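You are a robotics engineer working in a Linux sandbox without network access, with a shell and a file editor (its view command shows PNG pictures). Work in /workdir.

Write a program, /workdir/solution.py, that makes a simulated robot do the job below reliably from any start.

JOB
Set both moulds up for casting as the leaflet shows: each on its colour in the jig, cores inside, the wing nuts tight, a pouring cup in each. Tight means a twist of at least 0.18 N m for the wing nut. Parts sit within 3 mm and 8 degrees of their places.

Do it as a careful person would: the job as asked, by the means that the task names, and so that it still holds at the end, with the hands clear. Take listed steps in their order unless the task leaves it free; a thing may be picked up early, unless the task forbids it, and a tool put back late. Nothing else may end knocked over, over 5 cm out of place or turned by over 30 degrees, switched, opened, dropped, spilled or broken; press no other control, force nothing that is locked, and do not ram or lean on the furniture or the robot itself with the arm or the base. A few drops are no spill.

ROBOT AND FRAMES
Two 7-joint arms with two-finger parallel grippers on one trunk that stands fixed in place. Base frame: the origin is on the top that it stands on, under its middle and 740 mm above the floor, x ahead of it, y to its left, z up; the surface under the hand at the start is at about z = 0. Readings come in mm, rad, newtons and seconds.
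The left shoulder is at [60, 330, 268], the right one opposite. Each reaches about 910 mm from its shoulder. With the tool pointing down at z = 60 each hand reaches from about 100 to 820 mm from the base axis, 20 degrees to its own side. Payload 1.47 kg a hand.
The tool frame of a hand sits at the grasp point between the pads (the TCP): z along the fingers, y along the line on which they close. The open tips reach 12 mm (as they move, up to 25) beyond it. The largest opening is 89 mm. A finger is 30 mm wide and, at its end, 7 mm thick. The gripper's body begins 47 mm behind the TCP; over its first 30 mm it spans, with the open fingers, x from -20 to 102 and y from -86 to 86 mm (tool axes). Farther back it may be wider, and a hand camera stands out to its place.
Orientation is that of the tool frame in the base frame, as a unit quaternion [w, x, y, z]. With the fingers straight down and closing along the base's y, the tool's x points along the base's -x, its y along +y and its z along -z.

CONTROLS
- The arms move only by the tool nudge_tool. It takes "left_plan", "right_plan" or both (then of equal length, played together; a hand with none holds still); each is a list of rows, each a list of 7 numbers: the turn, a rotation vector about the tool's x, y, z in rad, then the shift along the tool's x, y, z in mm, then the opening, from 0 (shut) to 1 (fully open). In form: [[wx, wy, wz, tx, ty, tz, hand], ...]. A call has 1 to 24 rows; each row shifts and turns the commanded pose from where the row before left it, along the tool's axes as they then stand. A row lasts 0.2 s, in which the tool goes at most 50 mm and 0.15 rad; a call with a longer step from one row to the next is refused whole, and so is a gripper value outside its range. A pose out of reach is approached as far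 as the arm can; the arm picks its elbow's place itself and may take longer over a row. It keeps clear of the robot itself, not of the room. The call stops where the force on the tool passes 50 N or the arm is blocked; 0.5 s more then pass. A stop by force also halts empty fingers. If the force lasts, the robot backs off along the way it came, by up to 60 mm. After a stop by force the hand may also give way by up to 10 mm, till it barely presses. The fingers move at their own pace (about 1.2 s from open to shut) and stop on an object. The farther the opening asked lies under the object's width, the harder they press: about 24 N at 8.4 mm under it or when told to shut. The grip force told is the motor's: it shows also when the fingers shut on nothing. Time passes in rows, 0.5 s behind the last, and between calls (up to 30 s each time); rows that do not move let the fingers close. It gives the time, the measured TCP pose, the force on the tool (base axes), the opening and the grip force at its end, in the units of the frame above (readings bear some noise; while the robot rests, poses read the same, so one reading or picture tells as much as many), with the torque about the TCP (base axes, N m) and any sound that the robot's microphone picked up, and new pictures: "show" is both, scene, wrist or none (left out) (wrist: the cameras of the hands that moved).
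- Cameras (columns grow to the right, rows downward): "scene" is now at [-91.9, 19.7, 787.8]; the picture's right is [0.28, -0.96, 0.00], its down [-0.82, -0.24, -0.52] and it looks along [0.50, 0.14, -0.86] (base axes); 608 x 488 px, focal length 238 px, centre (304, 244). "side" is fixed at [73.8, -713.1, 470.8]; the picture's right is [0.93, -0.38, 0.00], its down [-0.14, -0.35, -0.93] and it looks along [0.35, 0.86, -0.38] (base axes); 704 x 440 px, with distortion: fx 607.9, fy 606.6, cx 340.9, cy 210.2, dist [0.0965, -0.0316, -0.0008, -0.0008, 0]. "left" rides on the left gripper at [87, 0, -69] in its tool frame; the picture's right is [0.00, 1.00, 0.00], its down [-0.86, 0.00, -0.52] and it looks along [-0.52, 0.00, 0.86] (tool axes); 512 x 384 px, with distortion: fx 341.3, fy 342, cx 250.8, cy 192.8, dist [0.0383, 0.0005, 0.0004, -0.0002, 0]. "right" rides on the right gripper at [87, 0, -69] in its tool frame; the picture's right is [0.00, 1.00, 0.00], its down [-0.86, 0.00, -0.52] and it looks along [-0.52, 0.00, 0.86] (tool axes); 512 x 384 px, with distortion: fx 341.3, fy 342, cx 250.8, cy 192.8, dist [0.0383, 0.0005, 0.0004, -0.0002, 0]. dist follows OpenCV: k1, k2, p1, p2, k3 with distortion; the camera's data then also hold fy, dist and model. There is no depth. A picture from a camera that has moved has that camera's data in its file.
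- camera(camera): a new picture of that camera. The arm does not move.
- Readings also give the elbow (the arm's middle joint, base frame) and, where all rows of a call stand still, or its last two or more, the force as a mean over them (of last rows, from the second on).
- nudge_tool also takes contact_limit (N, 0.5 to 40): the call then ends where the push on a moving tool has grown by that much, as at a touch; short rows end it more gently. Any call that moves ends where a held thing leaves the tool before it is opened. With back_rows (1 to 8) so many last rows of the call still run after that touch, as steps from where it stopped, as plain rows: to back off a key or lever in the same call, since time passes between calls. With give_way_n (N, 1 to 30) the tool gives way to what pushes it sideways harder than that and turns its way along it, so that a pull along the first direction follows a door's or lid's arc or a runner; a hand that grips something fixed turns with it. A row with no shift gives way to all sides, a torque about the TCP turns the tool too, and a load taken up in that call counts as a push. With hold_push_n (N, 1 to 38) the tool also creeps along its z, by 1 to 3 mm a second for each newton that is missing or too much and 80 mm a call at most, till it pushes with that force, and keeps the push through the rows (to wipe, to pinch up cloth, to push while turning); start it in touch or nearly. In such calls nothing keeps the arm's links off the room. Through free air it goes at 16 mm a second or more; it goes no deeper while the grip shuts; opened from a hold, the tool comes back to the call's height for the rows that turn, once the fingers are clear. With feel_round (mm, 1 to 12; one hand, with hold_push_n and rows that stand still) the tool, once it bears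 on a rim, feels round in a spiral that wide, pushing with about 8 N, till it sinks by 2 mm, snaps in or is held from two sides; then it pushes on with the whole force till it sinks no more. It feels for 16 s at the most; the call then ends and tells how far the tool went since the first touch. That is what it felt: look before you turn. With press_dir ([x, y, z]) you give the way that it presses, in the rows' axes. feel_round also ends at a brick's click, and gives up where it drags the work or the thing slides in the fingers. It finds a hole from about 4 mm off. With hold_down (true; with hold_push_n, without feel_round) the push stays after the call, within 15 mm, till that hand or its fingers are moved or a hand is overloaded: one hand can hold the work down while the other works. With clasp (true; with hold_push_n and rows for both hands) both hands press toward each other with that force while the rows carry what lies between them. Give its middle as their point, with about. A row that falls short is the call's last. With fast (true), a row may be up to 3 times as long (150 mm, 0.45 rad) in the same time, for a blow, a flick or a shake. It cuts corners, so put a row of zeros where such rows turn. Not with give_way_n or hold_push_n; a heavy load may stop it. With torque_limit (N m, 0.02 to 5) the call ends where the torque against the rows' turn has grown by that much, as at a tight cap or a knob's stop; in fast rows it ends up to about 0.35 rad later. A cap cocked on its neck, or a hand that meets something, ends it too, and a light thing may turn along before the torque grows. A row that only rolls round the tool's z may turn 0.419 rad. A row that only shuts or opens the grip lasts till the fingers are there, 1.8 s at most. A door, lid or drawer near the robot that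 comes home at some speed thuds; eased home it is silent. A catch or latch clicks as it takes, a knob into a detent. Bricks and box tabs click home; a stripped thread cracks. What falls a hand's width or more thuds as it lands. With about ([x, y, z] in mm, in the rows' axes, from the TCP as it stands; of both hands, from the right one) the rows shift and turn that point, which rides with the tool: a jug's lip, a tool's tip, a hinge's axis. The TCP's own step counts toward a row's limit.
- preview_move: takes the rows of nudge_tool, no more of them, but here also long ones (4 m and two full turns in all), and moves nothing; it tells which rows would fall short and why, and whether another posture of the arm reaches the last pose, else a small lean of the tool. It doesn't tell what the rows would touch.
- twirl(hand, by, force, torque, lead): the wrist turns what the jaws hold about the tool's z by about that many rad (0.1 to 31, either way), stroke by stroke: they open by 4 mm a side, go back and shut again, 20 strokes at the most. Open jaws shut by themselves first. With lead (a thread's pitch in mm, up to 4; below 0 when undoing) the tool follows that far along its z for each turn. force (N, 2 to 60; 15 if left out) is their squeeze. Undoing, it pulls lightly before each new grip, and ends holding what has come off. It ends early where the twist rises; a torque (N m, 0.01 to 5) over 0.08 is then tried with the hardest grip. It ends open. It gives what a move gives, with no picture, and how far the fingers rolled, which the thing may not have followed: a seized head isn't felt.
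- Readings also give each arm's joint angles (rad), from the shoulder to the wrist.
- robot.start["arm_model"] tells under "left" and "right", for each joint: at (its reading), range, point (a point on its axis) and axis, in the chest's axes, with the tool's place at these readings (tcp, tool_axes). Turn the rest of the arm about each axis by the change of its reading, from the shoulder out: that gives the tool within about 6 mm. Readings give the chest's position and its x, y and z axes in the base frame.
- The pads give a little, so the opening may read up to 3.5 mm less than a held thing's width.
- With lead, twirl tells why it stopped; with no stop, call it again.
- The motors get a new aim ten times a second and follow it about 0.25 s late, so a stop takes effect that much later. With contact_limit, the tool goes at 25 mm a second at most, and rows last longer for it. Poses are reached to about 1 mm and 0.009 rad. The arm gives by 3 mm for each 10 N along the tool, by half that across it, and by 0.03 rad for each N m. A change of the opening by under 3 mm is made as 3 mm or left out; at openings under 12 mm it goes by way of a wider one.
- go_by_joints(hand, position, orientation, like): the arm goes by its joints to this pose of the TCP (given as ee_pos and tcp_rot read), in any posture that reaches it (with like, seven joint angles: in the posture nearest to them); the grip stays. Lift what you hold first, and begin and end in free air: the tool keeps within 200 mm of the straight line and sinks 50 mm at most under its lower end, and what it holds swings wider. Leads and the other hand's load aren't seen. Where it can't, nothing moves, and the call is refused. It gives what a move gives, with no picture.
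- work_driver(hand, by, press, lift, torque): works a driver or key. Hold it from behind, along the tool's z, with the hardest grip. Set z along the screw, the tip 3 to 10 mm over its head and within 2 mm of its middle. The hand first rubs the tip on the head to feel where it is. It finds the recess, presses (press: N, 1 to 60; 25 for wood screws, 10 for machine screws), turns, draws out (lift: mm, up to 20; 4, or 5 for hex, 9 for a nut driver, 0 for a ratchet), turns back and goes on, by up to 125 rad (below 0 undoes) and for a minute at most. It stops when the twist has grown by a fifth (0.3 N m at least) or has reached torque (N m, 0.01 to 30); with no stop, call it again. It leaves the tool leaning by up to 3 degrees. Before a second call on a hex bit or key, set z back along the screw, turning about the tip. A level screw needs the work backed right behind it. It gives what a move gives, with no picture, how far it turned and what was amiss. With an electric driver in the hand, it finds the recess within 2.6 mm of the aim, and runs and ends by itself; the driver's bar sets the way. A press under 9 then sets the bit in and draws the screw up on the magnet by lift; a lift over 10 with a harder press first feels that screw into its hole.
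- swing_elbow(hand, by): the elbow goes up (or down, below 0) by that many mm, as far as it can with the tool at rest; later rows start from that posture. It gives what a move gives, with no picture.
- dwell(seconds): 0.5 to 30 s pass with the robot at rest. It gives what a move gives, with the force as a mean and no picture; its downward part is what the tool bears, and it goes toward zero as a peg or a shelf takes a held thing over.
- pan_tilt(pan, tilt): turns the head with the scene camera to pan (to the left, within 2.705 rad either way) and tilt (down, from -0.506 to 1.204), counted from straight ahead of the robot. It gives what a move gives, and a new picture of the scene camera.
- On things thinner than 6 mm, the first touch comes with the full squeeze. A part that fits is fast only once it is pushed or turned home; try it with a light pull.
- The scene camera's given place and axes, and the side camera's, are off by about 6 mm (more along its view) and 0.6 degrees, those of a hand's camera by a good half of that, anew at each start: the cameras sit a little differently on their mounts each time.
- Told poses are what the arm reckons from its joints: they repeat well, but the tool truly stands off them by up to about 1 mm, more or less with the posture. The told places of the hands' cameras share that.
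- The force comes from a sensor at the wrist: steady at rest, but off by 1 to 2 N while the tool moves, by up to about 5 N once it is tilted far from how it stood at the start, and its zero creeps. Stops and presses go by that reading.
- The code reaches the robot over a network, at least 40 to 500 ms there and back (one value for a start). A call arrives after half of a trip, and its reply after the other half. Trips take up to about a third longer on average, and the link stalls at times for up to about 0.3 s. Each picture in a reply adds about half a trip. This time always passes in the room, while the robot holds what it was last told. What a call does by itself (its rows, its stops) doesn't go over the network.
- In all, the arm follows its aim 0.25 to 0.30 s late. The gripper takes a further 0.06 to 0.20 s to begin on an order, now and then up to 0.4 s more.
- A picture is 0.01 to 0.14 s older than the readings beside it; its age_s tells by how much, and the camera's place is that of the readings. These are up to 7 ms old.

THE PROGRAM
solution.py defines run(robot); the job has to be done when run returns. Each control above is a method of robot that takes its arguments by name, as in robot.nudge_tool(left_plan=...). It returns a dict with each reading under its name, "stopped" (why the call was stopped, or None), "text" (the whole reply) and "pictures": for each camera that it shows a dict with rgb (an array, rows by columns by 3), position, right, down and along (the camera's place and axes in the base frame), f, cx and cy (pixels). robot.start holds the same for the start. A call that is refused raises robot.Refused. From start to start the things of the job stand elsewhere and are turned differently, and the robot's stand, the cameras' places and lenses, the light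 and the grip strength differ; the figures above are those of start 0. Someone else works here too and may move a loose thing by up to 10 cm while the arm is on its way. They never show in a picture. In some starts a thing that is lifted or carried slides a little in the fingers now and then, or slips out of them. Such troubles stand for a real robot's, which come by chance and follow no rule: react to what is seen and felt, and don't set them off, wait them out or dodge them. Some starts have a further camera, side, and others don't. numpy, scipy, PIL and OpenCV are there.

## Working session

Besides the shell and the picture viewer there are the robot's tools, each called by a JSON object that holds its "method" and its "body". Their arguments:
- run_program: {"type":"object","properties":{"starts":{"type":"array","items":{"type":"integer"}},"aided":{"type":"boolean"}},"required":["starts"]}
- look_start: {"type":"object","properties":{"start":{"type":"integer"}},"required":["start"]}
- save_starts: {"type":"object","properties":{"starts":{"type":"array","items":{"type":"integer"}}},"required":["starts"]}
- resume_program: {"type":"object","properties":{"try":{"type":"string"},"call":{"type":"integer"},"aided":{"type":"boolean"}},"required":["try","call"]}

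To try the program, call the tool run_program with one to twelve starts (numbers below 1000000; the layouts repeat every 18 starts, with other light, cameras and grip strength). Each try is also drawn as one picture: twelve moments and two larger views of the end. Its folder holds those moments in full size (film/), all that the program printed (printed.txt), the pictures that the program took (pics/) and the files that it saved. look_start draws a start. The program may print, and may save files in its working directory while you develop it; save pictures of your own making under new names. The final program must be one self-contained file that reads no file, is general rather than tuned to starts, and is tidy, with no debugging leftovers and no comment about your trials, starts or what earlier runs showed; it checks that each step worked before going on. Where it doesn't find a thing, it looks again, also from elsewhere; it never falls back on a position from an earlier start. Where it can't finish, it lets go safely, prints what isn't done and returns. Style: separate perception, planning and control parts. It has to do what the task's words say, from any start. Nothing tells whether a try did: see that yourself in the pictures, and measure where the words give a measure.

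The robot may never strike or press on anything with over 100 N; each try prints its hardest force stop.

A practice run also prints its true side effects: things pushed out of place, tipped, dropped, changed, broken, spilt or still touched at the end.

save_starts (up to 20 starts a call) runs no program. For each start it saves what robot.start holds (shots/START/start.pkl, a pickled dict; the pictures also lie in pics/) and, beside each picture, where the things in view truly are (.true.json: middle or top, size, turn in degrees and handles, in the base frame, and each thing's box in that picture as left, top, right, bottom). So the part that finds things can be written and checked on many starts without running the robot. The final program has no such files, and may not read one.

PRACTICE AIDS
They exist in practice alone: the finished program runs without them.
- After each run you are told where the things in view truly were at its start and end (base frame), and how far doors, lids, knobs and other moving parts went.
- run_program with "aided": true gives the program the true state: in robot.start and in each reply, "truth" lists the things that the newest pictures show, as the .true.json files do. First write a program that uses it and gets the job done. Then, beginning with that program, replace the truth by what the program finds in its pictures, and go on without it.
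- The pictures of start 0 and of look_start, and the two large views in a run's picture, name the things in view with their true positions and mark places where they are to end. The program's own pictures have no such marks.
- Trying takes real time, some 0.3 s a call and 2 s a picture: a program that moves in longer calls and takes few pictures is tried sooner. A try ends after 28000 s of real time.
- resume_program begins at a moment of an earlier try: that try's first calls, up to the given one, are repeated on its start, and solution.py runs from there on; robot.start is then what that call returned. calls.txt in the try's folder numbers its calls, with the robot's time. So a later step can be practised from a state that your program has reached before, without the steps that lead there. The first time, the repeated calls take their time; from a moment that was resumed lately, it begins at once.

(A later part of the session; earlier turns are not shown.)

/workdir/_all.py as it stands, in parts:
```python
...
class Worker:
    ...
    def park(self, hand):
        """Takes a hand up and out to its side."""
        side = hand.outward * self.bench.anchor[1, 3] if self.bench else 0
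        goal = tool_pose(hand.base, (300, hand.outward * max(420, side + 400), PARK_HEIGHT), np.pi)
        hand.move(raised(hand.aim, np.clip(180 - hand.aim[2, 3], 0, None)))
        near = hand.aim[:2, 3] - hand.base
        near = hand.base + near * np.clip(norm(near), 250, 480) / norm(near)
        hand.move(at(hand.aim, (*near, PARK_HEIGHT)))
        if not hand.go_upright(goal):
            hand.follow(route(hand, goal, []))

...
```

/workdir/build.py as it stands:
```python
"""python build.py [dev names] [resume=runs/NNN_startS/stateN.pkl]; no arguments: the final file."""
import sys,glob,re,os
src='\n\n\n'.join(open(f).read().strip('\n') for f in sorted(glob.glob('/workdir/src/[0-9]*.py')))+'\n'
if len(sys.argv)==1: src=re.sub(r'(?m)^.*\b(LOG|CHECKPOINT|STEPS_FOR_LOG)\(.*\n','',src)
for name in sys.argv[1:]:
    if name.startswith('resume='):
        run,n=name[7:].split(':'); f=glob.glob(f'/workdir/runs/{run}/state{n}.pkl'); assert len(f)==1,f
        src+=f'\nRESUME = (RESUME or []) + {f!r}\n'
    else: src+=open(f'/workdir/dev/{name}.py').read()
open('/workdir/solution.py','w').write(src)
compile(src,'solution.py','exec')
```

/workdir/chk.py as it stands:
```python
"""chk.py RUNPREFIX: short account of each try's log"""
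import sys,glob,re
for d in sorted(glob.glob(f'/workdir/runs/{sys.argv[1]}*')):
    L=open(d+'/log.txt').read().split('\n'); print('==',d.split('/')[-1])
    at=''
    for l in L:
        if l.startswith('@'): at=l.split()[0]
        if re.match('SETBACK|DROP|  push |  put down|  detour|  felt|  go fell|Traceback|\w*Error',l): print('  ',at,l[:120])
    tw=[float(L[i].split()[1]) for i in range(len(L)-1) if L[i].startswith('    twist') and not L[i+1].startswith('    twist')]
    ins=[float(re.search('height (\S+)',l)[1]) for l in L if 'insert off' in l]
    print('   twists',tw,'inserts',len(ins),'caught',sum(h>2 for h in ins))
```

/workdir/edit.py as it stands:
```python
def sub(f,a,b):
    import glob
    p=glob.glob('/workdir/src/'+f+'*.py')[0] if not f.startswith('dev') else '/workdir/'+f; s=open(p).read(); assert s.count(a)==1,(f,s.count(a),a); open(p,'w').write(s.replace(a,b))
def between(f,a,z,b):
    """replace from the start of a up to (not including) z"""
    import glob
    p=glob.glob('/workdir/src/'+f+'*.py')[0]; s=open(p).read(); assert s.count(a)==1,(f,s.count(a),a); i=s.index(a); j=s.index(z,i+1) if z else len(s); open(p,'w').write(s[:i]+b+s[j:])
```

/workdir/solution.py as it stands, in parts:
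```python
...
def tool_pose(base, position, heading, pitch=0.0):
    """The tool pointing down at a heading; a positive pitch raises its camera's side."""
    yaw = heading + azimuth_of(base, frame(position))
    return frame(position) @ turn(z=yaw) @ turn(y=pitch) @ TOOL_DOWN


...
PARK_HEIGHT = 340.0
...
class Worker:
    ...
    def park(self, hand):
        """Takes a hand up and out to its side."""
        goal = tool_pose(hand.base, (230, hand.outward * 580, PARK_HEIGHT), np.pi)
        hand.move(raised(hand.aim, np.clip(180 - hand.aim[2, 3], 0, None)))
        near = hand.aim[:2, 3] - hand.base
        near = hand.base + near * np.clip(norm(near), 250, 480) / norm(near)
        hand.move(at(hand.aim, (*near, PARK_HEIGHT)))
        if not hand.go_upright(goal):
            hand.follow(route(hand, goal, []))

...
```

```bash
cd /workdir; grep -v "look\|twist\|stroke" runs/045_start86/log.txt | cut -c1-170 | awk '/no reach left/{n++; next} {print}' | head -60
```

```text
@620 t=1114 SEAT wing nut
  go fell short right [205.37 305.56 268.59] [202.94 291.51 160.5 ] None [ 0.91  0.73  0.65  1.33 -0.45  1.23 -0.73]
  go fell short right [212.07 296.5  208.69] [202.81 291.42 160.75] None [ 0.91  0.73  0.65  1.33 -0.45  1.23 -0.73]
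  go fell short right [195.4  300.31 208.69] [202.62 290.94 161.39] None [ 0.9   0.73  0.66  1.34 -0.45  1.21 -0.73]
  found [('wing nut', 203, 311, 9, 101, 68), ('wing nut', 375, 342, 43, 86, 24), ('wing nut', 359, 334, 52, 38, 18), ('wing nut', 381, 333, 36, 42, 13)]
  jig [-0.19  0.19 -0.76] 0.63
  no reach right [200.7  322.3   37.26] 204 [ 0.05 -0.24 -0.97] 24 row 20: the arm would meet the other arm; short by 14.0 mm a
  no reach right [201.24 319.71  37.75] 204 [ 0.02 -0.12 -0.99] 24 row 21: the arm would meet the other arm; short by 63.0 mm a
  no reach right [202.28 314.7   39.19] 204 [ 0.05 -0.24 -0.97] 24 row 20: the arm would meet the other arm; short by 7.0 mm an
  no reach right [202.82 312.11  40.21] 204 [ 0.02 -0.12 -0.99] 24 row 21: the arm would meet the other arm; short by 54.0 mm a
  confirm wing nut [200.63 314.52  16.57] moved [-2.38  3.27 -0.  ] lean 97 ratio 0.6 col 0.97 86
  confirm wing nut [200.64 314.3   16.57] moved [ 0.01 -0.21 -0.01] lean 97 ratio 0.47 col 0.93 143
  pick left [200.33 315.74  37.44] pitch 130 w 38 open 56 47.0 head 288 180 cost 15.0 1.4 0.9
  gripped 38.1 err [0.26 0.   0.31] [-0.2 -0.5 -0.2]
  held [-2.98  0.33  1.58] [ 0.98 -8.74 -0.4 ] ratio 0.47 44 [47, 70, 69, 46, 70]
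  put down [425.76 220.8   11.82] 97 True
@686 t=1223 SEAT wing nut
  confirm wing nut [427.54 220.6   16.57] moved [ 1.78 -0.19 -0.01] lean 97 ratio 0.4 col 0.89 47
  confirm wing nut [427.56 220.47  16.53] moved [ 0.02 -0.14 -0.03] lean 97 ratio 0.46 col 0.76 123
  pick left [434.12 218.67  39.26] pitch 75 w 38 open 56 47.0 head 181 137 cost 9.5 0.3 3.5
  gripped 10.4 err [-0.97  0.76 -4.13] [ 0.7 -1.6  2.7]
SETBACK the fingers missed the wing nut
@706 t=1253 SEAT wing nut
  found [('wing nut', 415, 219, 17, 97, 53), ('wing nut', 304, 100, 85, 123, 33), ('wing nut', 399, 333, 16, 120, 7), ('wing nut', 410, 333, 17, 95, 5)]
  jig [-0.07  0.76 -0.92] 0.62
  confirm wing nut [414.91 218.08  16.57] moved [-0.24 -0.75 -0.01] lean 97 ratio 0.47 col 0.9 72
  confirm wing nut [414.98 218.24  16.58] moved [0.08 0.16 0.01] lean 97 ratio 0.43 col 0.87 134
  pick left [411.66 209.96  37.71] pitch 68 w 38 open 56 47.0 head 87 165 cost 8.8 1.0 3.2
  gripped 38.1 err [ 0.56 -0.58 -0.26] [ 0.2 -0.6 -0.6]
  held [ 0.28 -0.06 -1.25] [-6.3  -4.51  3.53] ratio 0.67 52 [100, 54, 53, 116, 55]
  put down [445.44 220.64  23.21] 34 True
@750 t=1352 SEAT wing nut
  confirm wing nut [440.5  224.61  19.5 ] moved [0.15 1.03 0.  ] lean 0 ratio 0.64 col 0.9 110
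  confirm wing nut [440.51 224.63  19.5 ] moved [0.01 0.02 0.  ] lean 0 ratio 0.59 col 0.86 220
  pick left [440.51 224.63  36.25] pitch 0 w 17.4 open 35.4 26.4 head 249 177 cost 0.0 0.7 0.3
  gripped 16.8 err [0.1  0.36 0.19] [ 0.1 -0.7 -0.7]
  held [-0.57 -0.02  0.61] [-0.52  0.16  0.11] ratio 0.55 113 [98, 98, 99, 98, 98]
  jig [ 0.01  0.71 -0.83] 0.58
  insert off [-0.09 -0.51] height 0.23 [-1.2  1.8  4.3] False
  started 1.5312765374937953 [-1.7  3.   7.4] 0.06 None
@829 t=1495 SEAT review
@829 t=1495 SEAT pouring cup
  confirm pouring cup [ 369.12 -211.66   29.54] moved [0.39 0.2  0.04] lean 0 ratio 0.8 col 0.98 229
  confirm pouring cup [ 368.98 -211.85   29.68] moved [-0.14 -0.19  0.13] lean 0 ratio 0.78 col 0.94 491
  pick right [ 369.01 -211.86   59.22] pitch 0 w 32 open 50 41.0 head 151 184 cost 0.0 0.1 0.3
  gripped 29.6 err [-0.57  0.44 -0.33] [ 0.4 -0.4  0.2]
  held [ 0.22 -0.52 -0.5 ] [ 0.67 -0.03 -0.63] ratio 0.64 219 [219, 219, 219, 219, 219]
  jig [-0.03  0.68 -0.3 ] 0.54
  insert off [-0.39  0.27] height -0.2 [-0.4 -0.4  3.9] False
  jig [-0.24  0.48 -0.52] 0.54
  seated [-0.05 -0.25 -0.02] [-0.16  0.09  0.64] 0.76 0.76
@856 t=1537 SEAT pouring cup
  confirm pouring cup [408.35 359.71  29.52] moved [ 0.84 -0.02  0.02] lean 0 ratio 0.75 col 0.93 207
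  confirm pouring cup [408.15 359.6   29.65] moved [-0.2  -0.1   0.13] lean 0 ratio 0.72 col 0.83 434
  pick left [408.16 359.61  65.19] pitch 0 w 32 open 50 41.0 head 214 173 cost 0.0 0.1 0.1
  gripped 29.6 err [ 0.01  0.32 -0.06] [-0.5 -0.1  0.1]
  held [ 0.14 -0.46 -0.17] [ 0.66  0.03 -0.19] ratio 0.45 106 [106, 107, 106, 106, -7]
  jig [ 0.31  0.85 -0.13] 0.54
  insert off [-0.3  -0.06] height -0.92 [ 0.1 -0.4  3.8] False
  jig [-0.07  0.39 -0.59] 0.55
```

```bash
cd /workdir; cat > /tmp/e.py <<'E'
from edit import *
sub('55','''        goal = tool_pose(hand.base, (230, hand.outward * 580, PARK_HEIGHT), np.pi)
''','''        side = hand.outward * self.bench.anchor[1, 3] if self.bench else 0
        goal = tool_pose(hand.base, (300, hand.outward * max(420, side + 400), PARK_HEIGHT), np.pi)
''')
E
PYTHONPATH=. python /tmp/e.py; python build.py; cp solution.py final_v2.py; python build.py log drop; df -h /workdir | tail -1
```

```text
/dev/vda        252G  5.6G   76G   7% /
```

{"method": "run_program", "body": {"starts": [78,79,80,82]}}

```text
start 78: the program ran to its end; ended at 2773 s after 1233 calls; force stops 0; side effects: none; picture: runs/046_start78/film.png
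truly, at the start (base frame, mm): lower green mould half middle [209.0, 173.0, 22.0], turned -80.0 degrees; upper green mould half middle [285.0, 285.0, 19.0], turned -90.0 degrees; small brass core middle [443.0, 202.0, 19.0], turned -30.0 degrees; small brass core middle [502.0, 192.0, 19.0], turned -170.0 degrees; lower pink mould half middle [258.0, -155.0, 22.0], turned -113.0 degrees; upper pink mould half middle [273.0, -293.0, 19.0], turned -116.0 degrees; large brass core middle [495.0, -231.0, 19.0], turned -73.0 degrees; clamp bar middle [445.0, 20.0, 14.0], turned -90.0 degrees; pouring cup middle [357.0, 395.0, 30.0], turned 145.0 degrees; pouring cup middle [359.0, -169.0, 30.0], turned -107.0 degrees; wing nut middle [206.0, 339.0, 20.0], turned -153.0 degrees; wing nut middle [434.0, -258.0, 20.0], turned 143.0 degrees; casting leaflet middle [623.0, 43.0, 133.0], turned -90.0 degrees; casting jig middle [320.0, 20.0, 44.0], turned -90.0 degrees; black project board middle [345.0, 20.0, 11.0], turned -90.0 degrees; blue t-shirt middle [497.0, 573.0, 44.0], its own corners (two of the hem, then the upper outer ends) [[489.0, 667.0, 3.0], [515.0, 563.0, 2.0], [369.0, 654.0, 12.0], [557.0, 642.0, 1.0]], the middle of its top edge [466.0, 463.0, 5.0], 12% lying open
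truly, at the end (base frame, mm): lower green mould half middle [321.0, 57.0, 36.0], turned -90.0 degrees; upper green mould half middle [321.0, 57.0, 53.0], turned 90.0 degrees; small brass core middle [340.0, 57.0, 45.0], turned -116.0 degrees; small brass core middle [302.0, 56.0, 45.0], turned -154.0 degrees; lower pink mould half middle [320.0, -15.0, 36.0], turned -90.0 degrees; upper pink mould half middle [320.0, -15.0, 53.0], turned -90.0 degrees; large brass core middle [320.0, -15.0, 45.0], turned -12.0 degrees; clamp bar middle [320.0, 21.0, 68.0], turned -90.0 degrees; pouring cup middle [320.0, -15.0, 78.0], turned 18.0 degrees; pouring cup middle [320.0, 56.0, 78.0], turned -88.0 degrees; wing nut middle [320.0, -69.0, 84.0], turned -14.0 degrees; wing nut middle [321.0, 111.0, 84.0], turned 3.0 degrees; blue t-shirt middle [497.0, 573.0, 44.0], its own corners (two of the hem, then the upper outer ends) [[489.0, 667.0, 3.0], [515.0, 563.0, 2.0], [369.0, 654.0, 12.0], [557.0, 642.0, 1.0]], the middle of its top edge [466.0, 463.0, 5.0], 12% lying open
Setback: the lower pink mould half slipped out of the fingers.
Setback: the small brass core slipped out of the fingers.
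Setback: the fingers missed the small brass core.
Setback: the small brass core isn't where it was.
Setback: the small brass core isn't where it was.
Setback: the small brass core isn't where it was.
Setback: the small brass core isn't where it was.
Setback: the small brass core isn't where it was.
Setback: the large brass core slipped out of the fingers.
Setback: the upper green mould half slipped out of the fingers.
Setback: the upper green mould half isn't where it was.
Setback: the upper green mould half isn't where it was.
Setback: the clamp bar slipped out of the fingers.
Setback: the wing nut slipped out of the fingers.
Setback: the pouring cup slipped out of the fingers.

start 79: the program ran to its end; ended at 3073 s after 1395 calls; force stops 0; side effects: none; picture: runs/046_start79/film.png
truly, at the start (base frame, mm): lower green mould half middle [143.0, 149.0, 22.0], turned -62.0 degrees; upper green mould half middle [165.0, 254.0, 19.0], turned -134.0 degrees; small brass core middle [412.0, 228.0, 19.0], turned -19.0 degrees; small brass core middle [385.0, 125.0, 19.0], turned -20.0 degrees; lower pink mould half middle [193.0, -197.0, 22.0], turned 28.0 degrees; upper pink mould half middle [235.0, -295.0, 19.0], turned -90.0 degrees; large brass core middle [405.0, -347.0, 19.0], turned 91.0 degrees; clamp bar middle [395.0, -30.0, 14.0], turned -90.0 degrees; pouring cup middle [368.0, 302.0, 30.0], turned -23.0 degrees; pouring cup middle [446.0, -196.0, 30.0], turned 27.0 degrees; wing nut middle [235.0, 315.0, 20.0], turned -90.0 degrees; wing nut middle [371.0, -408.0, 20.0], turned -143.0 degrees; casting leaflet middle [580.0, -30.0, 133.0], turned -90.0 degrees; casting jig middle [270.0, -30.0, 44.0], turned -90.0 degrees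; black project board middle [295.0, -30.0, 11.0], turned -90.0 degrees
truly, at the end (base frame, mm): lower green mould half middle [270.0, 6.0, 36.0], turned -90.0 degrees; upper green mould half middle [270.0, 6.0, 53.0], turned -90.0 degrees; small brass core middle [251.0, 6.0, 45.0], turned -60.0 degrees; small brass core middle [289.0, 6.0, 45.0], turned -72.0 degrees; lower pink mould half middle [270.0, -66.0, 36.0], turned -90.0 degrees; upper pink mould half middle [269.0, -66.0, 53.0], turned 90.0 degrees; large brass core middle [270.0, -66.0, 45.0], turned 140.0 degrees; clamp bar middle [270.0, -31.0, 68.0], turned -90.0 degrees; pouring cup middle [269.0, -66.0, 78.0], turned -98.0 degrees; pouring cup middle [269.0, 5.0, 78.0], turned -156.0 degrees; wing nut middle [270.0, -120.0, 84.0], turned 167.0 degrees; wing nut middle [270.0, 60.0, 84.0], turned 4.0 degrees; blue t-shirt middle [447.0, 523.0, 44.0], its own corners (two of the hem, then the upper outer ends) [[439.0, 617.0, 3.0], [466.0, 513.0, 2.0], [319.0, 604.0, 12.0], [507.0, 592.0, 1.0]], the middle of its top edge [416.0, 413.0, 5.0], 12% lying open
Setback: the lower green mould half slipped out of the fingers.
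Setback: the small brass core slipped out of the fingers.
Setback: the right hand didn't get to the upper pink mould half.
Setback: the upper pink mould half slipped out of the fingers.
Setback: the wing nut slipped out of the fingers.
Setback: the wing nut isn't where it was.
Setback: the wing nut isn't where it was.
Setback: the wing nut isn't where it was.
Setback: the wing nut isn't where it was.
Setback: the wing nut isn't where it was.
Setback: the wing nut isn't where it was.
Setback: the wing nut isn't where it was.
Setback: the wing nut isn't where it was.
Setback: the wing nut slipped out of the fingers.
Setback: the pouring cup slipped out of the fingers.
Setback: the pouring cup doesn't go into its place.
Setback: the pouring cup doesn't go into its place.
Setback: the pouring cup slipped out of the fingers.

start 80: the program ran to its end; ended at 1630 s after 863 calls; force stops 0; side effects: none; picture: runs/046_start80/film.png
truly, at the start (base frame, mm): lower green mould half middle [199.0, 39.0, 22.0], turned 65.0 degrees; upper green mould half middle [229.0, 392.0, 19.0], turned -109.0 degrees; small brass core middle [494.0, 332.0, 19.0], turned -108.0 degrees; small brass core middle [389.0, 269.0, 19.0], turned -65.0 degrees; lower pink mould half middle [285.0, -55.0, 22.0], turned -90.0 degrees; upper pink mould half middle [285.0, -145.0, 19.0], turned -90.0 degrees; large brass core middle [358.0, -217.0, 19.0], turned -162.0 degrees; clamp bar middle [445.0, 120.0, 14.0], turned -90.0 degrees; pouring cup middle [352.0, 516.0, 30.0], turned -159.0 degrees; pouring cup middle [504.0, -189.0, 30.0], turned -28.0 degrees; wing nut middle [285.0, 465.0, 20.0], turned -90.0 degrees; wing nut middle [478.0, -100.0, 20.0],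 turned 111.0 degrees; casting jig middle [320.0, 120.0, 44.0], turned -90.0 degrees; black project board middle [345.0, 120.0, 11.0], turned -90.0 degrees; casting leaflet middle [630.0, 120.0, 133.0], turned -90.0 degrees
truly, at the end (base frame, mm): lower green mould half middle [321.0, 156.0, 36.0], turned 90.0 degrees; upper green mould half middle [321.0, 156.0, 53.0], turned -90.0 degrees; small brass core middle [302.0, 155.0, 45.0], turned 153.0 degrees; small brass core middle [340.0, 155.0, 45.0], turned -91.0 degrees; lower pink mould half middle [321.0, 84.0, 36.0], turned -90.0 degrees; upper pink mould half middle [321.0, 84.0, 53.0], turned -91.0 degrees; large brass core middle [321.0, 84.0, 45.0], turned -137.0 degrees; clamp bar middle [320.0, 120.0, 68.0], turned -90.0 degrees; pouring cup middle [320.0, 156.0, 78.0], turned 148.0 degrees; pouring cup middle [320.0, 84.0, 78.0], turned 19.0 degrees; wing nut middle [321.0, 210.0, 84.0], turned 99.0 degrees; wing nut middle [320.0, 30.0, 84.0], turned -111.0 degrees; blue t-shirt middle [497.0, 673.0, 44.0], its own corners (two of the hem, then the upper outer ends) [[489.0, 767.0, 3.0], [515.0, 663.0, 2.0], [368.0, 754.0, 12.0], [557.0, 742.0, 1.0]], the middle of its top edge [465.0, 563.0, 5.0], 12% lying open
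Setback: the lower pink mould half isn't where it was.
Setback: the lower pink mould half slipped out of the fingers.
Setback: the small brass core slipped out of the fingers.
Setback: the large brass core slipped out of the fingers.
Setback: the clamp bar slipped out of the fingers.
Setback: the pouring cup slipped out of the fingers.

start 82: the program ran to its end; ended at 1370 s after 711 calls; force stops 0; side effects: none; picture: runs/046_start82/film.png
truly, at the start (base frame, mm): lower green mould half middle [238.0, 187.0, 22.0], turned -77.0 degrees; upper green mould half middle [202.0, 306.0, 19.0], turned -63.0 degrees; small brass core middle [419.0, 250.0, 19.0], turned -72.0 degrees; small brass core middle [362.0, 166.0, 19.0], turned 33.0 degrees; lower pink mould half middle [285.0, -155.0, 22.0], turned -90.0 degrees; upper pink mould half middle [274.0, -242.0, 19.0], turned 33.0 degrees; large brass core middle [282.0, -343.0, 19.0], turned -2.0 degrees; clamp bar middle [484.0, 71.0, 14.0], turned -95.0 degrees; pouring cup middle [339.0, 414.0, 30.0], turned 14.0 degrees; pouring cup middle [452.0, -131.0, 30.0], turned -83.0 degrees; wing nut middle [285.0, 302.0, 20.0], turned -127.0 degrees; wing nut middle [353.0, -362.0, 20.0], turned 91.0 degrees; casting jig middle [320.0, 20.0, 44.0], turned -90.0 degrees; black project board middle [345.0, 20.0, 11.0], turned -90.0 degrees; casting leaflet middle [630.0, 20.0, 133.0], turned -90.0 degrees
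truly, at the end (base frame, mm): lower green mould half middle [321.0, 56.0, 36.0], turned -90.0 degrees; upper green mould half middle [321.0, 56.0, 53.0], turned -91.0 degrees; small brass core middle [302.0, 56.0, 45.0], turned -84.0 degrees; small brass core middle [340.0, 56.0, 45.0], turned -10.0 degrees; lower pink mould half middle [320.0, -16.0, 36.0], turned -91.0 degrees; upper pink mould half middle [320.0, -16.0, 53.0], turned 89.0 degrees; large brass core middle [320.0, -16.0, 45.0], turned 51.0 degrees; clamp bar middle [321.0, 20.0, 68.0], turned -90.0 degrees; pouring cup middle [319.0, -15.0, 78.0], turned -72.0 degrees; pouring cup middle [321.0, 56.0, 78.0], turned -26.0 degrees; wing nut middle [321.0, 110.0, 84.0], turned -99.0 degrees; wing nut middle [320.0, -70.0, 84.0], turned -11.0 degrees; blue t-shirt middle [497.0, 573.0, 44.0], its own corners (two of the hem, then the upper outer ends) [[489.0, 667.0, 3.0], [515.0, 563.0, 2.0], [369.0, 654.0, 12.0], [557.0, 642.0, 1.0]], the middle of its top edge [466.0, 463.0, 5.0], 12% lying open
Setback: the lower green mould half slipped out of the fingers.
Setback: the small brass core slipped out of the fingers.
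Setback: the upper pink mould half slipped out of the fingers.
Setback: the wing nut slipped out of the fingers.
Setback: the pouring cup slipped out of the fingers.
```

```bash
cd /workdir; ls runs | tail -5; grep -c DROP runs/046*/log.txt; python -W ignore chk.py 046 2>&1 | cut -c1-200 | grep -iv setback | head -20; echo; awk '/SEAT wing/{f=1} f' runs/046_start79/log.txt | grep -v "twist\|stroke\|no reach\|^  jig\|seated" | cut -c1-210 | grep -v "^  look" | head -75
```

```text
045_start86
046_start78
046_start79
046_start80
046_start82
runs/046_start78/log.txt:7
runs/046_start79/log.txt:7
runs/046_start80/log.txt:4
runs/046_start82/log.txt:5
== 046_start78
   @89   felt [-0.1  -3.25  0.08] [1.1 0.5 1. ] stopped in row 2 (left hand): it sank and bears again, or is held from two side
   @130 DROP lower pink mould half 140 [ 257.69 -155.39  126.81]
   @205 DROP small brass core 0 [339.28  57.83  84.76]
   @334   push left [308.99  55.55  68.15] [70.   -0.67  0.  ] 227
   @451   push left [313.88  41.61  68.17] [61.01 34.32 -0.01] 258
   @483   put down [406.5  221.74  23.03] 0 True
   @580 DROP large brass core 0 [318.   -16.27  83.1 ]
   @608 DROP upper green mould half 30 [315.26  90.06 124.69]
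   @700   put down [ 445.   -159.23   19.09] 0 True
   @841 DROP clamp bar 0 [320.32  20.9  111.29]
   @866   put down [ 445.64 -199.57   19.24] 0 True
   @970 DROP wing nut 0 [319.36 -69.41 114.88]
   @1129 DROP pouring cup 30 [323.03  20.24 174.49]
   @1153   put down [427.05 221.17  30.87] 0 True
   twists [0.39, 0.46] inserts 12 caught 3
== 046_start79
   @89 DROP lower green mould half 0 [269.96   6.99  66.36]
   @172 DROP small brass core 140 [341.08 129.99 128.25]
   @305   go fell short right [ 235.45 -294.65   58.48] [ 235.25 -294.83  100.8 ] None [-0.07 -1.1   0.4   3.16  0.39  1.09 -0.0

@449 t=804 SEAT wing nut
  confirm wing nut [235.36 313.93  19.5 ] moved [ 0.67  0.15 -0.  ] lean 0 ratio 0.62 col 0.88 107
  confirm wing nut [235.33 313.86  19.48] moved [-0.03 -0.07 -0.02] lean 0 ratio 0.6 col 0.91 231
  pick left [235.33 313.86  36.23] pitch 0 w 17.4 open 35.4 26.4 head 96 172 cost 0.0 1.8 0.0
  gripped 16.8 err [0.6  0.08 0.27] [-0.4  0.2  0.6]
DROP wing nut 30 [264.06  98.56 121.05]
SETBACK the wing nut slipped out of the fingers
@469 t=835 SEAT wing nut
  found [('wing nut', 371, -408, 20, 0, 124), ('wing nut', 265, 86, 20, 0, 51), ('wing nut', 260, 87, 3, 11, 14), ('wing nut', 254, 89, -16, 155, 8), ('wing nut', 263, 76, 31, 120, 3)]
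  confirm wing nut [ 371.81 -407.68   19.5 ] moved [0.57 0.29 0.  ] lean 0 ratio 0.62 col 1.0 103
  confirm wing nut [ 371.94 -407.74   19.5 ] moved [ 0.13 -0.06 -0.  ] lean 0 ratio 0.53 col 1.0 192
  pick right [ 371.94 -407.74   36.25] pitch 0 w 17.4 open 35.4 26.4 head 231 178 cost 0.0 0.6 0.3
  gripped 16.8 err [-0.46  0.38 -0.28] [0.1 0.4 0.7]
  held [-0.74 -0.06  0.87] [ 0.35 -0.32  0.38] ratio 0.59 142 [122, 135, 136, 121, 121]
  insert off [ 0.24 -0.36] height -0.16 [-1.3 -1.7  5.4] False
  started 1.1408027846339905 [-0.5 -1.   3.5] 0.0 None
@566 t=1033 SEAT wing nut
  confirm wing nut [265.13  86.61  19.5 ] moved [0.58 0.3  0.  ] lean 0 ratio 0.51 col 0.64 15
  confirm wing nut [265.05  86.68  19.5 ] moved [-0.08  0.07  0.  ] lean 0 ratio 0.0 col 0.0 15
SETBACK the wing nut isn't where it was
@580 t=1062 SEAT wing nut
  found [('wing nut', 265, 86, 19, 0, 29), ('wing nut', 249, 85, -9, 129, 16), ('wing nut', 347, 282, 16, 122, 2)]
  confirm wing nut [265.29  86.17  19.5 ] moved [ 0.21 -0.25  0.  ] lean 0 ratio 0.55 col 0.73 17
  confirm wing nut [265.29  86.17  19.5 ] moved [-0. -0.  0.] lean 0 ratio 0.0 col 0.0 17
SETBACK the wing nut isn't where it was
@603 t=1133 SEAT wing nut
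  found [('wing nut', 253, 84, 4, 122, 15), ('wing nut', 265, 86, 19, 0, 12), ('wing nut', 494, 172, 44, 134, 6)]
  found [('wing nut', 253, 84, 30, 122, 15)]
  found [('wing nut', 253, 84, 30, 122, 15), ('wing nut', 254, 82, 4, 120, 13), ('wing nut', 137, 5, 12, 142, 6), ('wing nut', 150, 24, 29, 128, 4), ('wing nut', 170, 72, 36, 128, 2), ('wing nut', 172, 288, 37,
  found [('wing nut', 253, 84, 30, 122, 15), ('wing nut', 349, -333, 16, 122, 13), ('wing nut', -13, -322, 8, 97, 5)]
  found [('wing nut', 253, 84, 30, 122, 15), ('wing nut', 349, -333, 16, 122, 13), ('wing nut', -13, -322, 8, 97, 5), ('wing nut', -28, -324, -7, 91, 4), ('wing nut', 360, -334, 8, 96, 4), ('wing nut', -40, -31
  confirm wing nut [255.08  87.58  30.3 ] moved [ 2.19  3.67 -0.01] lean 118 ratio 0.19 col 0.68 -13
SETBACK the wing nut isn't where it was
@665 t=1320 SEAT wing nut
  found [('wing nut', 265, 88, 19, 0, 10), ('wing nut', 360, 269, 13, 104, 9), ('wing nut', 344, 275, 10, 91, 9), ('wing nut', 224, -132, 37, 79, 4), ('wing nut', 258, 67, 17, 102, 3), ('wing nut', 439, -108, 4
  found [('wing nut', 265, 88, 19, 0, 10)]
  found [('wing nut', 267, 46, 108, 120, 13), ('wing nut', 352, 278, 17, 100, 10), ('wing nut', 265, 88, 19, 0, 10), ('wing nut', 265, 76, 49, 131, 4), ('wing nut', 544, 516, 9, 131, 3), ('wing nut', 352, 287, 
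  confirm wing nut [266.91  45.89 101.36] moved [0.23 0.   1.37] lean 118 ratio 0.16 col 0.09 -18
SETBACK the wing nut isn't where it was
@704 t=1443 SEAT wing nut
  found [('wing nut', 255, 85, 3, 132, 11), ('wing nut', 265, 86, 19, 0, 3), ('wing nut', 256, 70, 17, 97, 3), ('wing nut', 258, 62, 63, 86, 1), ('wing nut', 264, 76, 33, 114, 0)]
  confirm wing nut [256.72  84.51  29.39] moved [ 1.91 -0.9   0.06] lean 131 ratio 0.27 col 0.75 0
  push left [286.46  93.51  40.28] [-70.    -0.     0.04] 136
  pushed [ 0.9  -0.86 12.18] [0.9 1.4 2.9] stopped in row 3 (left hand): the force on the tool changed by as much as was asked; the commanded pose now lies on the row's line, as far along as the tool got
@729 t=1525 SEAT wing nut
  found [('wing nut', 265, 86, 19, 0, 70), ('wing nut', 253, 85, 1, 128, 15)]
  confirm wing nut [264.72  86.43  19.5 ] moved [-0.05 -0.05  0.  ] lean 0 ratio 0.54 col 0.67 17
  confirm wing nut [264.72  86.43  19.5 ] moved [-0.  0. -0.] lean 0 ratio 0.0 col 0.0 17
SETBACK the wing nut isn't where it was
@748 t=1586 SEAT wing nut
  found [('wing nut', 265, 86, 19, 0, 29), ('wing nut', 331, 275, 30, 86, 23), ('wing nut', 252, 84, 3, 123, 15), ('wing nut', 351, 272, 19, 95, 8), ('wing nut', 494, 175, 35, 142, 6), ('wing nut', 258, 55, 66,
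  confirm wing nut [264.84  86.47  19.5 ] moved [0.  0.2 0. ] lean 0 ratio 0.5 col 0.59 14
  confirm wing nut [264.84  86.47  19.5 ] moved [-0. -0.  0.] lean 0 ratio 0.0 col 0.0 14
SETBACK the wing nut isn't where it was
@773 t=1659 SEAT wing nut
  found [('wing nut', 252, 84, -6, 138, 16), ('wing nut', 265, 86, 19, 0, 12), ('wing nut', 498, 175, 42, 143, 4), ('wing nut', 265, 81, 45, 104, 4), ('wing nut', 506, 189, 8, 97, 1)]
  found [('wing nut', 252, 84, 29, 138, 16), ('wing nut', 349, -338, 16, 121, 5)]
  found [('wing nut', 252, 84, 29, 138, 16), ('wing nut', 351, -332, 16, 75, 9), ('wing nut', 361, -339, 6, 98, 8)]
  found [('wing nut', 265, 86, 19, 0, 16), ('wing nut', 359, 278, 17, 94, 6), ('wing nut', 349, 280, 16, 123, 5)]
  found [('wing nut', 265, 86, 19, 0, 16), ('wing nut', 353, 272, 15, 57, 11), ('wing nut', 257, 71, 48, 117, 2), ('wing nut', 159, 308, 49, 73, 1)]
  confirm wing nut [264.77  86.5   19.5 ] moved [-0.18  0.3   0.  ] lean 0 ratio 0.48 col 0.6 13
  confirm wing nut [264.78  86.5   19.5 ] moved [ 0.01 -0.    0.  ] lean 0 ratio 0.0 col 0.0 13
SETBACK the wing nut isn't where it was
@840 t=1859 SEAT wing nut
  found [('wing nut', 252, 84, -6, 138, 16), ('wing nut', 265, 86, 19, 0, 4)]
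  found [('wing nut', 252, 84, 29, 138, 16), ('wing nut', 349, -338, 16, 122, 1), ('wing nut', 257, 95, 17, 97, 0)]
  found [('wing nut', 288, 66, 90, 127, 20), ('wing nut', 252, 84, 29, 138, 16), ('wing nut', 361, -333, 7, 89, 8), ('wing nut', 300, 62, 94, 97, 4), ('wing nut', 353, -335, 11, 85, 2), ('wing nut', 308, 55, 10
  confirm wing nut [288.06  66.29  90.7 ] moved [0.   0.   0.45] lean 127 ratio 0.0 col 0.69 0
SETBACK the wing nut isn't where it was
@883 t=1989 SEAT wing nut
  found [('wing nut', 265, 86, 20, 0, 4), ('wing nut', 257, 56, 66, 95, 2)]
  found [('wing nut', 265, 86, 19, 0, 6)]
  found [('wing nut', 254, 83, 4, 127, 18), ('wing nut', 354, 273, 19, 124, 11), ('wing nut', 379, 422, -4, 95, 9), ('wing nut', 152, 25, 32, 126, 8), ('wing nut', 265, 86, 19, 0, 6), ('wing nut', 137, 146, -5,
  found [('wing nut', 254, 83, 30, 127, 18), ('wing nut', 350, -331, 17, 98, 13), ('wing nut', 361, -339, 17, 97, 5)]
  found [('wing nut', 254, 83, 30, 127, 18), ('wing nut', 350, -331, 17, 98, 13), ('wing nut', 361, -339, 17, 97, 5), ('wing nut', 451, -67, 19, 88, 2)]
```

```bash
cd /workdir; awk '/^@883/{f=1} f' runs/046_start79/log.txt | grep -v "twist\|stroke\|no reach\|^  jig\|^  look" | cut -c1-150 | sed -n 7,75p
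```

```text
  confirm wing nut [260.07  88.95  30.32] moved [6.06 6.39 0.21] lean 121 ratio 0.28 col 0.59 8
  push right [225.67  79.61  48.27] [60.74 34.8  -0.03] 232
  pushed [60.74 34.31  0.06] [0.1 0.2 0.8] None
@950 t=2185 SEAT wing nut
  found [('wing nut', 307, 107, 19, 0, 138), ('wing nut', 349, 277, 17, 96, 17), ('wing nut', 302, 105, 0, 152, 13), ('wing nut', 254, 55, 76, 77, 5),
  confirm wing nut [307.57 107.32  19.5 ] moved [ 0.5  -0.03  0.  ] lean 0 ratio 0.55 col 0.91 88
  confirm wing nut [307.6  107.67  19.45] moved [ 0.03  0.35 -0.05] lean 0 ratio 0.53 col 0.81 189
  pick right [312.85 113.71  40.02] pitch 0 w 38 open 56 47.0 head 169 190 cost 2.0 0.9 0.5
  gripped 37.8 err [-0.01 -0.45  0.45] [0.4 0.1 1.1]
  held [-0.18  0.03  1.51] [-0.61 -0.97 -0.42] ratio 0.62 153 [155, 155, 155, 155, 154]
  put down [ 335.55 -229.02   19.78] 0 True
@981 t=2266 SEAT wing nut
  confirm wing nut [ 335.47 -229.21   19.5 ] moved [-0.06 -0.17 -0.  ] lean 0 ratio 0.67 col 0.97 115
  confirm wing nut [ 335.56 -229.2    19.48] moved [ 0.09  0.02 -0.02] lean 0 ratio 0.64 col 0.96 244
  pick right [ 335.56 -229.2    36.23] pitch 0 w 17.4 open 35.4 26.4 head 100 165 cost 0.0 0.9 0.0
  gripped 16.8 err [-0.1   0.04  0.02] [0.3 0.2 1.1]
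DROP wing nut 0 [ 269.77 -119.54  113.72]
SETBACK the wing nut slipped out of the fingers
@1004 t=2301 SEAT wing nut
  found [('wing nut', 270, -119, 89, 1, 104), ('wing nut', 354, -298, 61, 47, 10), ('wing nut', 355, -321, 49, 97, 9), ('wing nut', 351, -337, 20, 127
  confirm wing nut [ 270.12 -119.66   88.56] moved [ 0.01 -0.21 -0.44] lean 0 ratio 0.53 col 0.55 76
  confirm wing nut [ 269.98 -119.19   89.49] moved [-0.15  0.47  0.93] lean 0 ratio 0.6 col 0.46 184
  pick right [ 269.98 -119.18  106.24] pitch 0 w 17.4 open 35.4 26.4 head 271 165 cost 0.0 0.6 0.0
  gripped 17.2 err [-0.05  0.17  0.23] [0.8 0.2 0.8]
@1090 t=2487 SEAT review
@1090 t=2487 SEAT pouring cup
  confirm pouring cup [ 446.6  -195.67   29.53] moved [0.09 0.61 0.03] lean 0 ratio 0.79 col 0.92 234
  confirm pouring cup [ 446.56 -195.68   29.69] moved [-0.04 -0.01  0.16] lean 0 ratio 0.77 col 0.84 516
  pick right [ 446.56 -195.66   59.23] pitch 0 w 32 open 50 41.0 head 194 182 cost 0.0 0.0 0.0
  gripped 29.2 err [-0.27 -0.16 -0.12] [ 0.4 -0.2  1.6]
DROP pouring cup 100 [335.85 -69.57 144.45]
SETBACK the pouring cup slipped out of the fingers
@1115 t=2522 SEAT pouring cup
  seated [-0.16  1.16 -0.18] [ 0.02 -0.3   0.06] 0.12 0.0
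  seated [-4.56 -3.16 -0.03] [-0.39  0.5  -0.01] 0.15 0.0
  seated [-2.37 -8.16 -0.14] [-1.15  0.77  0.04] 0.18 0.0
  seated [ 7.42  2.78 -0.09] [-0.18 -0.48 -0.24] 0.12 0.0
  found [('pouring c', 360, -67, 21, 69, 352), ('pouring c', 368, 302, 29, 0, 207), ('pouring c', 387, -67, -2, 41, 35), ('pouring c', 170, 256, 34, 6
  confirm pouring cup [360.08 -66.97  21.03] moved [-0.25  0.06  0.02] lean 69 ratio 1.11 col 0.65 260
  confirm pouring cup [360.1  -66.98  20.96] moved [ 0.02 -0.02 -0.08] lean 70 ratio 0.98 col 0.56 506
  pick right [378.37 -59.5   45.  ] pitch 40 w 32 open 50 41.0 head 162 182 cost 4.5 0.8 0.5
  gripped 28.9 err [-0.42  0.08  0.24] [0.4 0.1 1.1]
  held [ 4.15 -0.01  1.05] [-0.18  5.76  0.21] ratio 0.63 207 [209, 238, 207, 208, 143]
  held [1.07 0.01 0.32] [-0.18  1.64  0.06] ratio 0.66 235 [193, 214, 199, 215, 137]
  insert off [0.37 0.8 ] height 17.19 [0.6 0.  1.4] True
  held [-0.77 -0.24 -0.38] [ 0.38 -1.2   0.18] ratio 0.63 212 [212, 191, 237, 103, 199]
  insert off [0.05 0.34] height 17.29 [0.3 0.  1.3] True
  held [0.23 0.07 0.19] [-0.17  0.13  0.04] ratio 0.64 218 [218, 218, 208, 149, 203]
  insert off [-0.15  0.51] height 16.89 [ 0.6 -0.1  1.3] True
  felt [0.65 3.51 5.89] [0.8 0.  3.1] stopped in row 2 (right hand): it sank and bears again, or is held from two sides; the commanded pose is now the
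  held [ 0.17  0.07 -0.3 ] [ 0.2  -0.28 -0.27] ratio 0.61 197 [197, 214, 220, 165, 178]
  insert off [0.6  0.37] height 16.82 [0.6 0.2 1. ] True
  felt [-1.9   0.77 15.22] [ 3.5 -3.3  9.9] None
SETBACK the pouring cup doesn't go into its place
  held [ 0.89  0.04 -0.58] [-0.31 -1.29 -0.05] ratio 0.78 160 [146, 164, 185, 156, 168]
  put down [359.88 -67.25  19.86] 70 True
@1190 t=2680 SEAT pouring cup
  confirm pouring cup [352.77 -70.53  21.02] moved [-7.12 -3.28  0.01] lean 69 ratio 1.11 col 0.71 254
  confirm pouring cup [352.8  -70.54  20.93] moved [ 0.03 -0.02 -0.09] lean 70 ratio 0.98 col 0.66 491
  pick right [372.84 -62.12  40.38] pitch 40 w 32 open 50 41.0 head 162 182 cost 4.0 0.8 0.5
  gripped 28.9 err [-0.39 -0.15 -0.08] [0.8 0.1 1.4]
  held [3.3  0.02 0.62] [-0.14  4.28  0.31] ratio 0.62 208 [184, 192, 208, 184, 201]
  insert off [0.15 0.82] height 6.76 [0.7 0.4 2.2] True
  held [-0.36  0.04 -0.11] [-0.11 -0.39  0.08] ratio 0.56 177 [177, 162, 185, 110, 177]
  insert off [0.26 0.33] height 7.08 [0.6 0.9 2.3] True
  held [ 0.03  0.09 -0.02] [-0.37  0.02 -0.03] ratio 0.55 172 [172, 172, 153, 114, 200]
  insert off [-0.06  0.23] height 7.23 [ 0.3 -0.4  2.4] True
  felt [-0.46  1.03  5.13] [ 0.4 -1.3  8.7] None
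  held [ 1.56 -0.08 -0.75] [-0.27  0.39  0.57] ratio 0.58 193 [186, 167, 185, 186, 116]
```

```bash
cd /workdir; awk '/^@205/{f=1} /^@580/{f=0} f' runs/046_start78/log.txt | grep -v "twist\|stroke\|no reach\|^  jig\|seated" | cut -c1-150 | awk '/^  look/{l=$1; next} {print l, $0}' | head -70
```

```text
 @205 t=435 SEAT small brass core
look050   confirm small brass core [441.39 201.69  18.5 ] moved [-1.55 -2.18  0.  ] lean 0 ratio 0.99 col 0.86 91
look051   confirm small brass core [441.2  201.82  18.54] moved [-0.19  0.14  0.04] lean 0 ratio 0.92 col 0.69 185
look051   pick left [441.2  201.82  43.5 ] pitch 0 w 13.8 open 31.8 22.8 head 199 179 cost 1.4 0.0 0.9
look051   gripped 14.1 err [ 0.29 -0.3  -0.16] [0.5 0.7 0.8]
look051 DROP small brass core 0 [339.28  57.83  84.76]
look051 SETBACK the small brass core slipped out of the fingers
look051 @231 t=494 SEAT small brass core
look058   found [('small bra', 338, 58, 49, 143, 125), ('small bra', 503, 193, 19, 0, 73), ('small bra', 511, 203, 1, 147, 19)]
look059   confirm small brass core [337.19  55.84  52.34] moved [-0.93 -2.22  0.09] lean 146 ratio 0.54 col 0.87 46
look060   confirm small brass core [337.14  56.03  52.41] moved [-0.04  0.19  0.08] lean 147 ratio 0.38 col 0.75 69
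look060   pick left [347.89  56.49  74.78] pitch 100 w 13.8 open 31.8 22.8 head 226 180 cost 11.0 1.6 0.9
look060   gripped 0.0 err [ 0.72  0.41 -3.98] [4.3 1.5 5.9]
look060 SETBACK the fingers missed the small brass core
look060 @274 t=591 SEAT small brass core
look067   found [('small bra', 503, 193, 19, 0, 76), ('small bra', 338, 58, 48, 138, 49), ('small bra', 511, 204, 1, 147, 20)]
look068   confirm small brass core [344.33  57.11  52.36] moved [ 5.91 -1.1   0.33] lean 148 ratio 0.42 col 0.81 26
look069   confirm small brass core [344.98  56.7   52.33] moved [ 0.65 -0.41 -0.03] lean 144 ratio 0.18 col 0.66 15
look069 SETBACK the small brass core isn't where it was
look069 @307 t=674 SEAT small brass core
look076   found [('small bra', 503, 193, 19, 0, 76), ('small bra', 339, 58, 54, 140, 19)]
look077   confirm small brass core [337.99  57.02  51.11] moved [-0.71 -0.68  0.02] lean 140 ratio 0.33 col 0.87 13
look077 SETBACK the small brass core isn't where it was
look077 @334 t=751 SEAT small brass core
look084   found [('small bra', 503, 193, 19, 0, 76), ('small bra', 338, 58, 50, 139, 8)]
look085   confirm small brass core [337.29  55.28  51.11] moved [-1.14 -2.7   0.11] lean 142 ratio 0.74 col 0.94 61
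look085   push left [308.99  55.55  68.15] [70.   -0.67  0.  ] 227
look085   pushed [ 4.16 -0.08 -0.42] [-1.1  0.3  1.7] stopped in row 3 (left hand): the force on the tool changed by as much as was asked; the commanded pose 
look085 @367 t=822 SEAT small brass core
look092   found [('small bra', 340, 58, 52, 139, 122), ('small bra', 503, 193, 19, 0, 76), ('small bra', 509, 200, 6, 146, 18), ('small bra', 504, 192, 44, 90
look093   confirm small brass core [339.28  57.21  51.15] moved [-0.25 -0.35  0.17] lean 144 ratio 0.33 col 0.86 12
look093 SETBACK the small brass core isn't where it was
look093 @394 t=897 SEAT small brass core
look100   found [('small bra', 503, 193, 19, 0, 76), ('small bra', 339, 58, 52, 139, 48), ('small bra', 510, 201, 4, 146, 18), ('small bra', 320, 111, 38, 157
look101   confirm small brass core [339.04  57.    50.87] moved [-0.33 -0.57 -0.06] lean 138 ratio 0.29 col 0.86 7
look101 SETBACK the small brass core isn't where it was
look101 @421 t=974 SEAT small brass core
look108   found [('small bra', 503, 193, 19, 0, 76), ('small bra', 340, 58, 52, 140, 19)]
look109   confirm small brass core [339.47  56.98  51.07] moved [-0.06 -0.58  0.14] lean 143 ratio 0.39 col 0.86 22
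look110   confirm small brass core [339.46  57.14  51.12] moved [-0.01  0.15  0.05] lean 145 ratio 0.11 col 0.76 -8
look110 SETBACK the small brass core isn't where it was
look110 @451 t=1059 SEAT small brass core
look117   found [('small bra', 503, 193, 19, 0, 76), ('small bra', 340, 58, 52, 140, 8)]
look118   confirm small brass core [338.31  55.36  51.14] moved [-1.26 -2.2   0.09] lean 142 ratio 0.74 col 0.95 61
look118   push left [313.88  41.61  68.17] [61.01 34.32 -0.01] 258
look118   pushed [4.16 2.13 0.07] [-1.6  0.2  1.3] stopped in row 4 (left hand): the force on the tool changed by as much as was asked; the commanded pose now
look118 @483 t=1130 SEAT small brass core
look125   found [('small bra', 338, 58, 52, 52, 106), ('small bra', 503, 193, 19, 0, 76)]
look126   confirm small brass core [335.76  57.98  51.69] moved [-2.67  0.19  0.05] lean 51 ratio 0.85 col 0.87 62
look127   confirm small brass core [335.68  57.97  51.69] moved [-0.08 -0.01  0.  ] lean 51 ratio 0.72 col 0.84 124
look127   pick left [323.73  58.19  71.78] pitch 0 w 13.8 open 31.8 22.8 head 225 168 cost 1.0 1.5 0.0
look127   gripped 14.1 err [-0.06 -0.02 -0.08] [0.  0.2 1.1]
look128   held [-1.76  0.28  1.08] [ 0.77 -0.91 -0.09] ratio 0.74 66 [77, 77, 77, 77, 77]
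look128   put down [406.5  221.74  23.03] 0 True
look128 @526 t=1217 SEAT small brass core
look131   confirm small brass core [403.83 223.41  18.5 ] moved [-2.68  1.66 -0.  ] lean 0 ratio 1.01 col 0.89 93
look132   confirm small brass core [403.7  223.36  18.51] moved [-0.13 -0.06  0.01] lean 0 ratio 1.01 col 0.91 206
look132   pick left [403.69 223.36  43.47] pitch 0 w 13.8 open 31.8 22.8 head 166 179 cost 1.4 0.0 0.9
look132   gripped 14.1 err [-0.02  0.02  0.15] [0.1 0.  1.1]
look133   held [-0.07  0.15 -0.02] [ 1.05  0.56 -0.02] ratio 0.7 65 [65, 64, 66, 64, 64]
look133   insert off [0.06 0.23] height -1.03 [0.  1.4 3.6] False
look134 @556 t=1281 SEAT small brass core
look135   confirm small brass core [500.89 193.58  18.5 ] moved [-2.37  0.57  0.  ] lean 0 ratio 0.78 col 0.96 65
look136   confirm small brass core [500.95 193.75  18.52] moved [0.06 0.17 0.02] lean 0 ratio 0.79 col 0.98 142
look136   pick left [500.95 193.75  43.48] pitch 0 w 13.8 open 31.8 22.8 head 135 183 cost 1.4 0.2 0.9
look136   gripped 14.1 err [ 0.59  0.01 -0.11] [-0.3 -0.2  1. ]
look137   held [-0.09  0.16 -0.38] [1.14 0.6  0.04] ratio 0.69 64 [65, 65, 65, 66, 66]
look137   insert off [ 0.13 -0.32] height -1.35 [-0.2  0.3  3.8] False
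```

```bash
cd /workdir; awk '/^@1115/{f=1} f' runs/046_start79/log.txt | grep -v "twist\|stroke\|no reach\|^  jig" | cut -c1-130 | awk '/^  look/{l=$1; next} {print l, $0}' | grep "held\|insert\|pick\|SETB\|felt" | head -40 | tail -32
```

```text
look227   felt [0.65 3.51 5.89] [0.8 0.  3.1] stopped in row 2 (right hand): it sank and bears again, or is held from two sides; the comma
look228   held [ 0.17  0.07 -0.3 ] [ 0.2  -0.28 -0.27] ratio 0.61 197 [197, 214, 220, 165, 178]
look228   insert off [0.6  0.37] height 16.82 [0.6 0.2 1. ] True
look228   felt [-1.9   0.77 15.22] [ 3.5 -3.3  9.9] None
look228 SETBACK the pouring cup doesn't go into its place
look229   held [ 0.89  0.04 -0.58] [-0.31 -1.29 -0.05] ratio 0.78 160 [146, 164, 185, 156, 168]
look232   pick right [372.84 -62.12  40.38] pitch 40 w 32 open 50 41.0 head 162 182 cost 4.0 0.8 0.5
look233   held [3.3  0.02 0.62] [-0.14  4.28  0.31] ratio 0.62 208 [184, 192, 208, 184, 201]
look233   insert off [0.15 0.82] height 6.76 [0.7 0.4 2.2] True
look234   held [-0.36  0.04 -0.11] [-0.11 -0.39  0.08] ratio 0.56 177 [177, 162, 185, 110, 177]
look234   insert off [0.26 0.33] height 7.08 [0.6 0.9 2.3] True
look235   held [ 0.03  0.09 -0.02] [-0.37  0.02 -0.03] ratio 0.55 172 [172, 172, 153, 114, 200]
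look235   insert off [-0.06  0.23] height 7.23 [ 0.3 -0.4  2.4] True
look235   felt [-0.46  1.03  5.13] [ 0.4 -1.3  8.7] None
look236   held [ 1.56 -0.08 -0.75] [-0.27  0.39  0.57] ratio 0.58 193 [186, 167, 185, 186, 116]
look236   insert off [-0.7   0.53] height 7.25 [1.5 3.7 1.3] True
look236   felt [0.4  1.73 5.25] [-0.8 -2.8  6.9] None
look236 SETBACK the pouring cup doesn't go into its place
look237   held [ 0.79 -0.14 -0.89] [ 0.42 -0.42  0.24] ratio 0.84 181 [182, 186, 186, 181, 158]
look240   pick right [370.93 -61.75  40.43] pitch 40 w 32 open 50 41.0 head 163 182 cost 4.0 0.8 0.5
look241   held [ 2.59 -0.04  0.48] [-0.19  3.28  0.55] ratio 0.58 184 [198, 197, 185, 190, 85]
look241   insert off [0.38 0.04] height 6.54 [1.1 0.2 3. ] True
look242   held [ 0.34 -0.01 -0.  ] [-0.2   0.1   0.08] ratio 0.57 183 [183, 177, 183, 124, 189]
look242   insert off [-0.21  0.48] height 6.89 [0.3 0.1 2.8] True
look243   held [-0.36 -0.2  -0.02] [-0.15 -0.01  0.69] ratio 0.56 172 [171, 164, 181, 111, 106]
look243   insert off [0.04 0.32] height 6.63 [ 0.  -0.4  3.1] True
look243   felt [0.94 0.62 4.33] [-2.5  4.3  6.9] None
look244   held [ 0.86  0.12 -0.72] [-0.41  0.27  0.78] ratio 0.55 171 [177, 90, 59, 149, 102]
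look245   held [0.2  0.13 0.04] [-0.97  0.02  0.49] ratio 0.57 185 [186, 183, 168, 119, 159]
look245   insert off [-0.17  0.3 ] height 0.91 [0.1 0.  3.1] True
look248   pick left [368.2  301.15  65.17] pitch 0 w 32 open 50 41.0 head 204 182 cost 0.0 0.1 0.3
look248 SETBACK the pouring cup slipped out of the fingers
```

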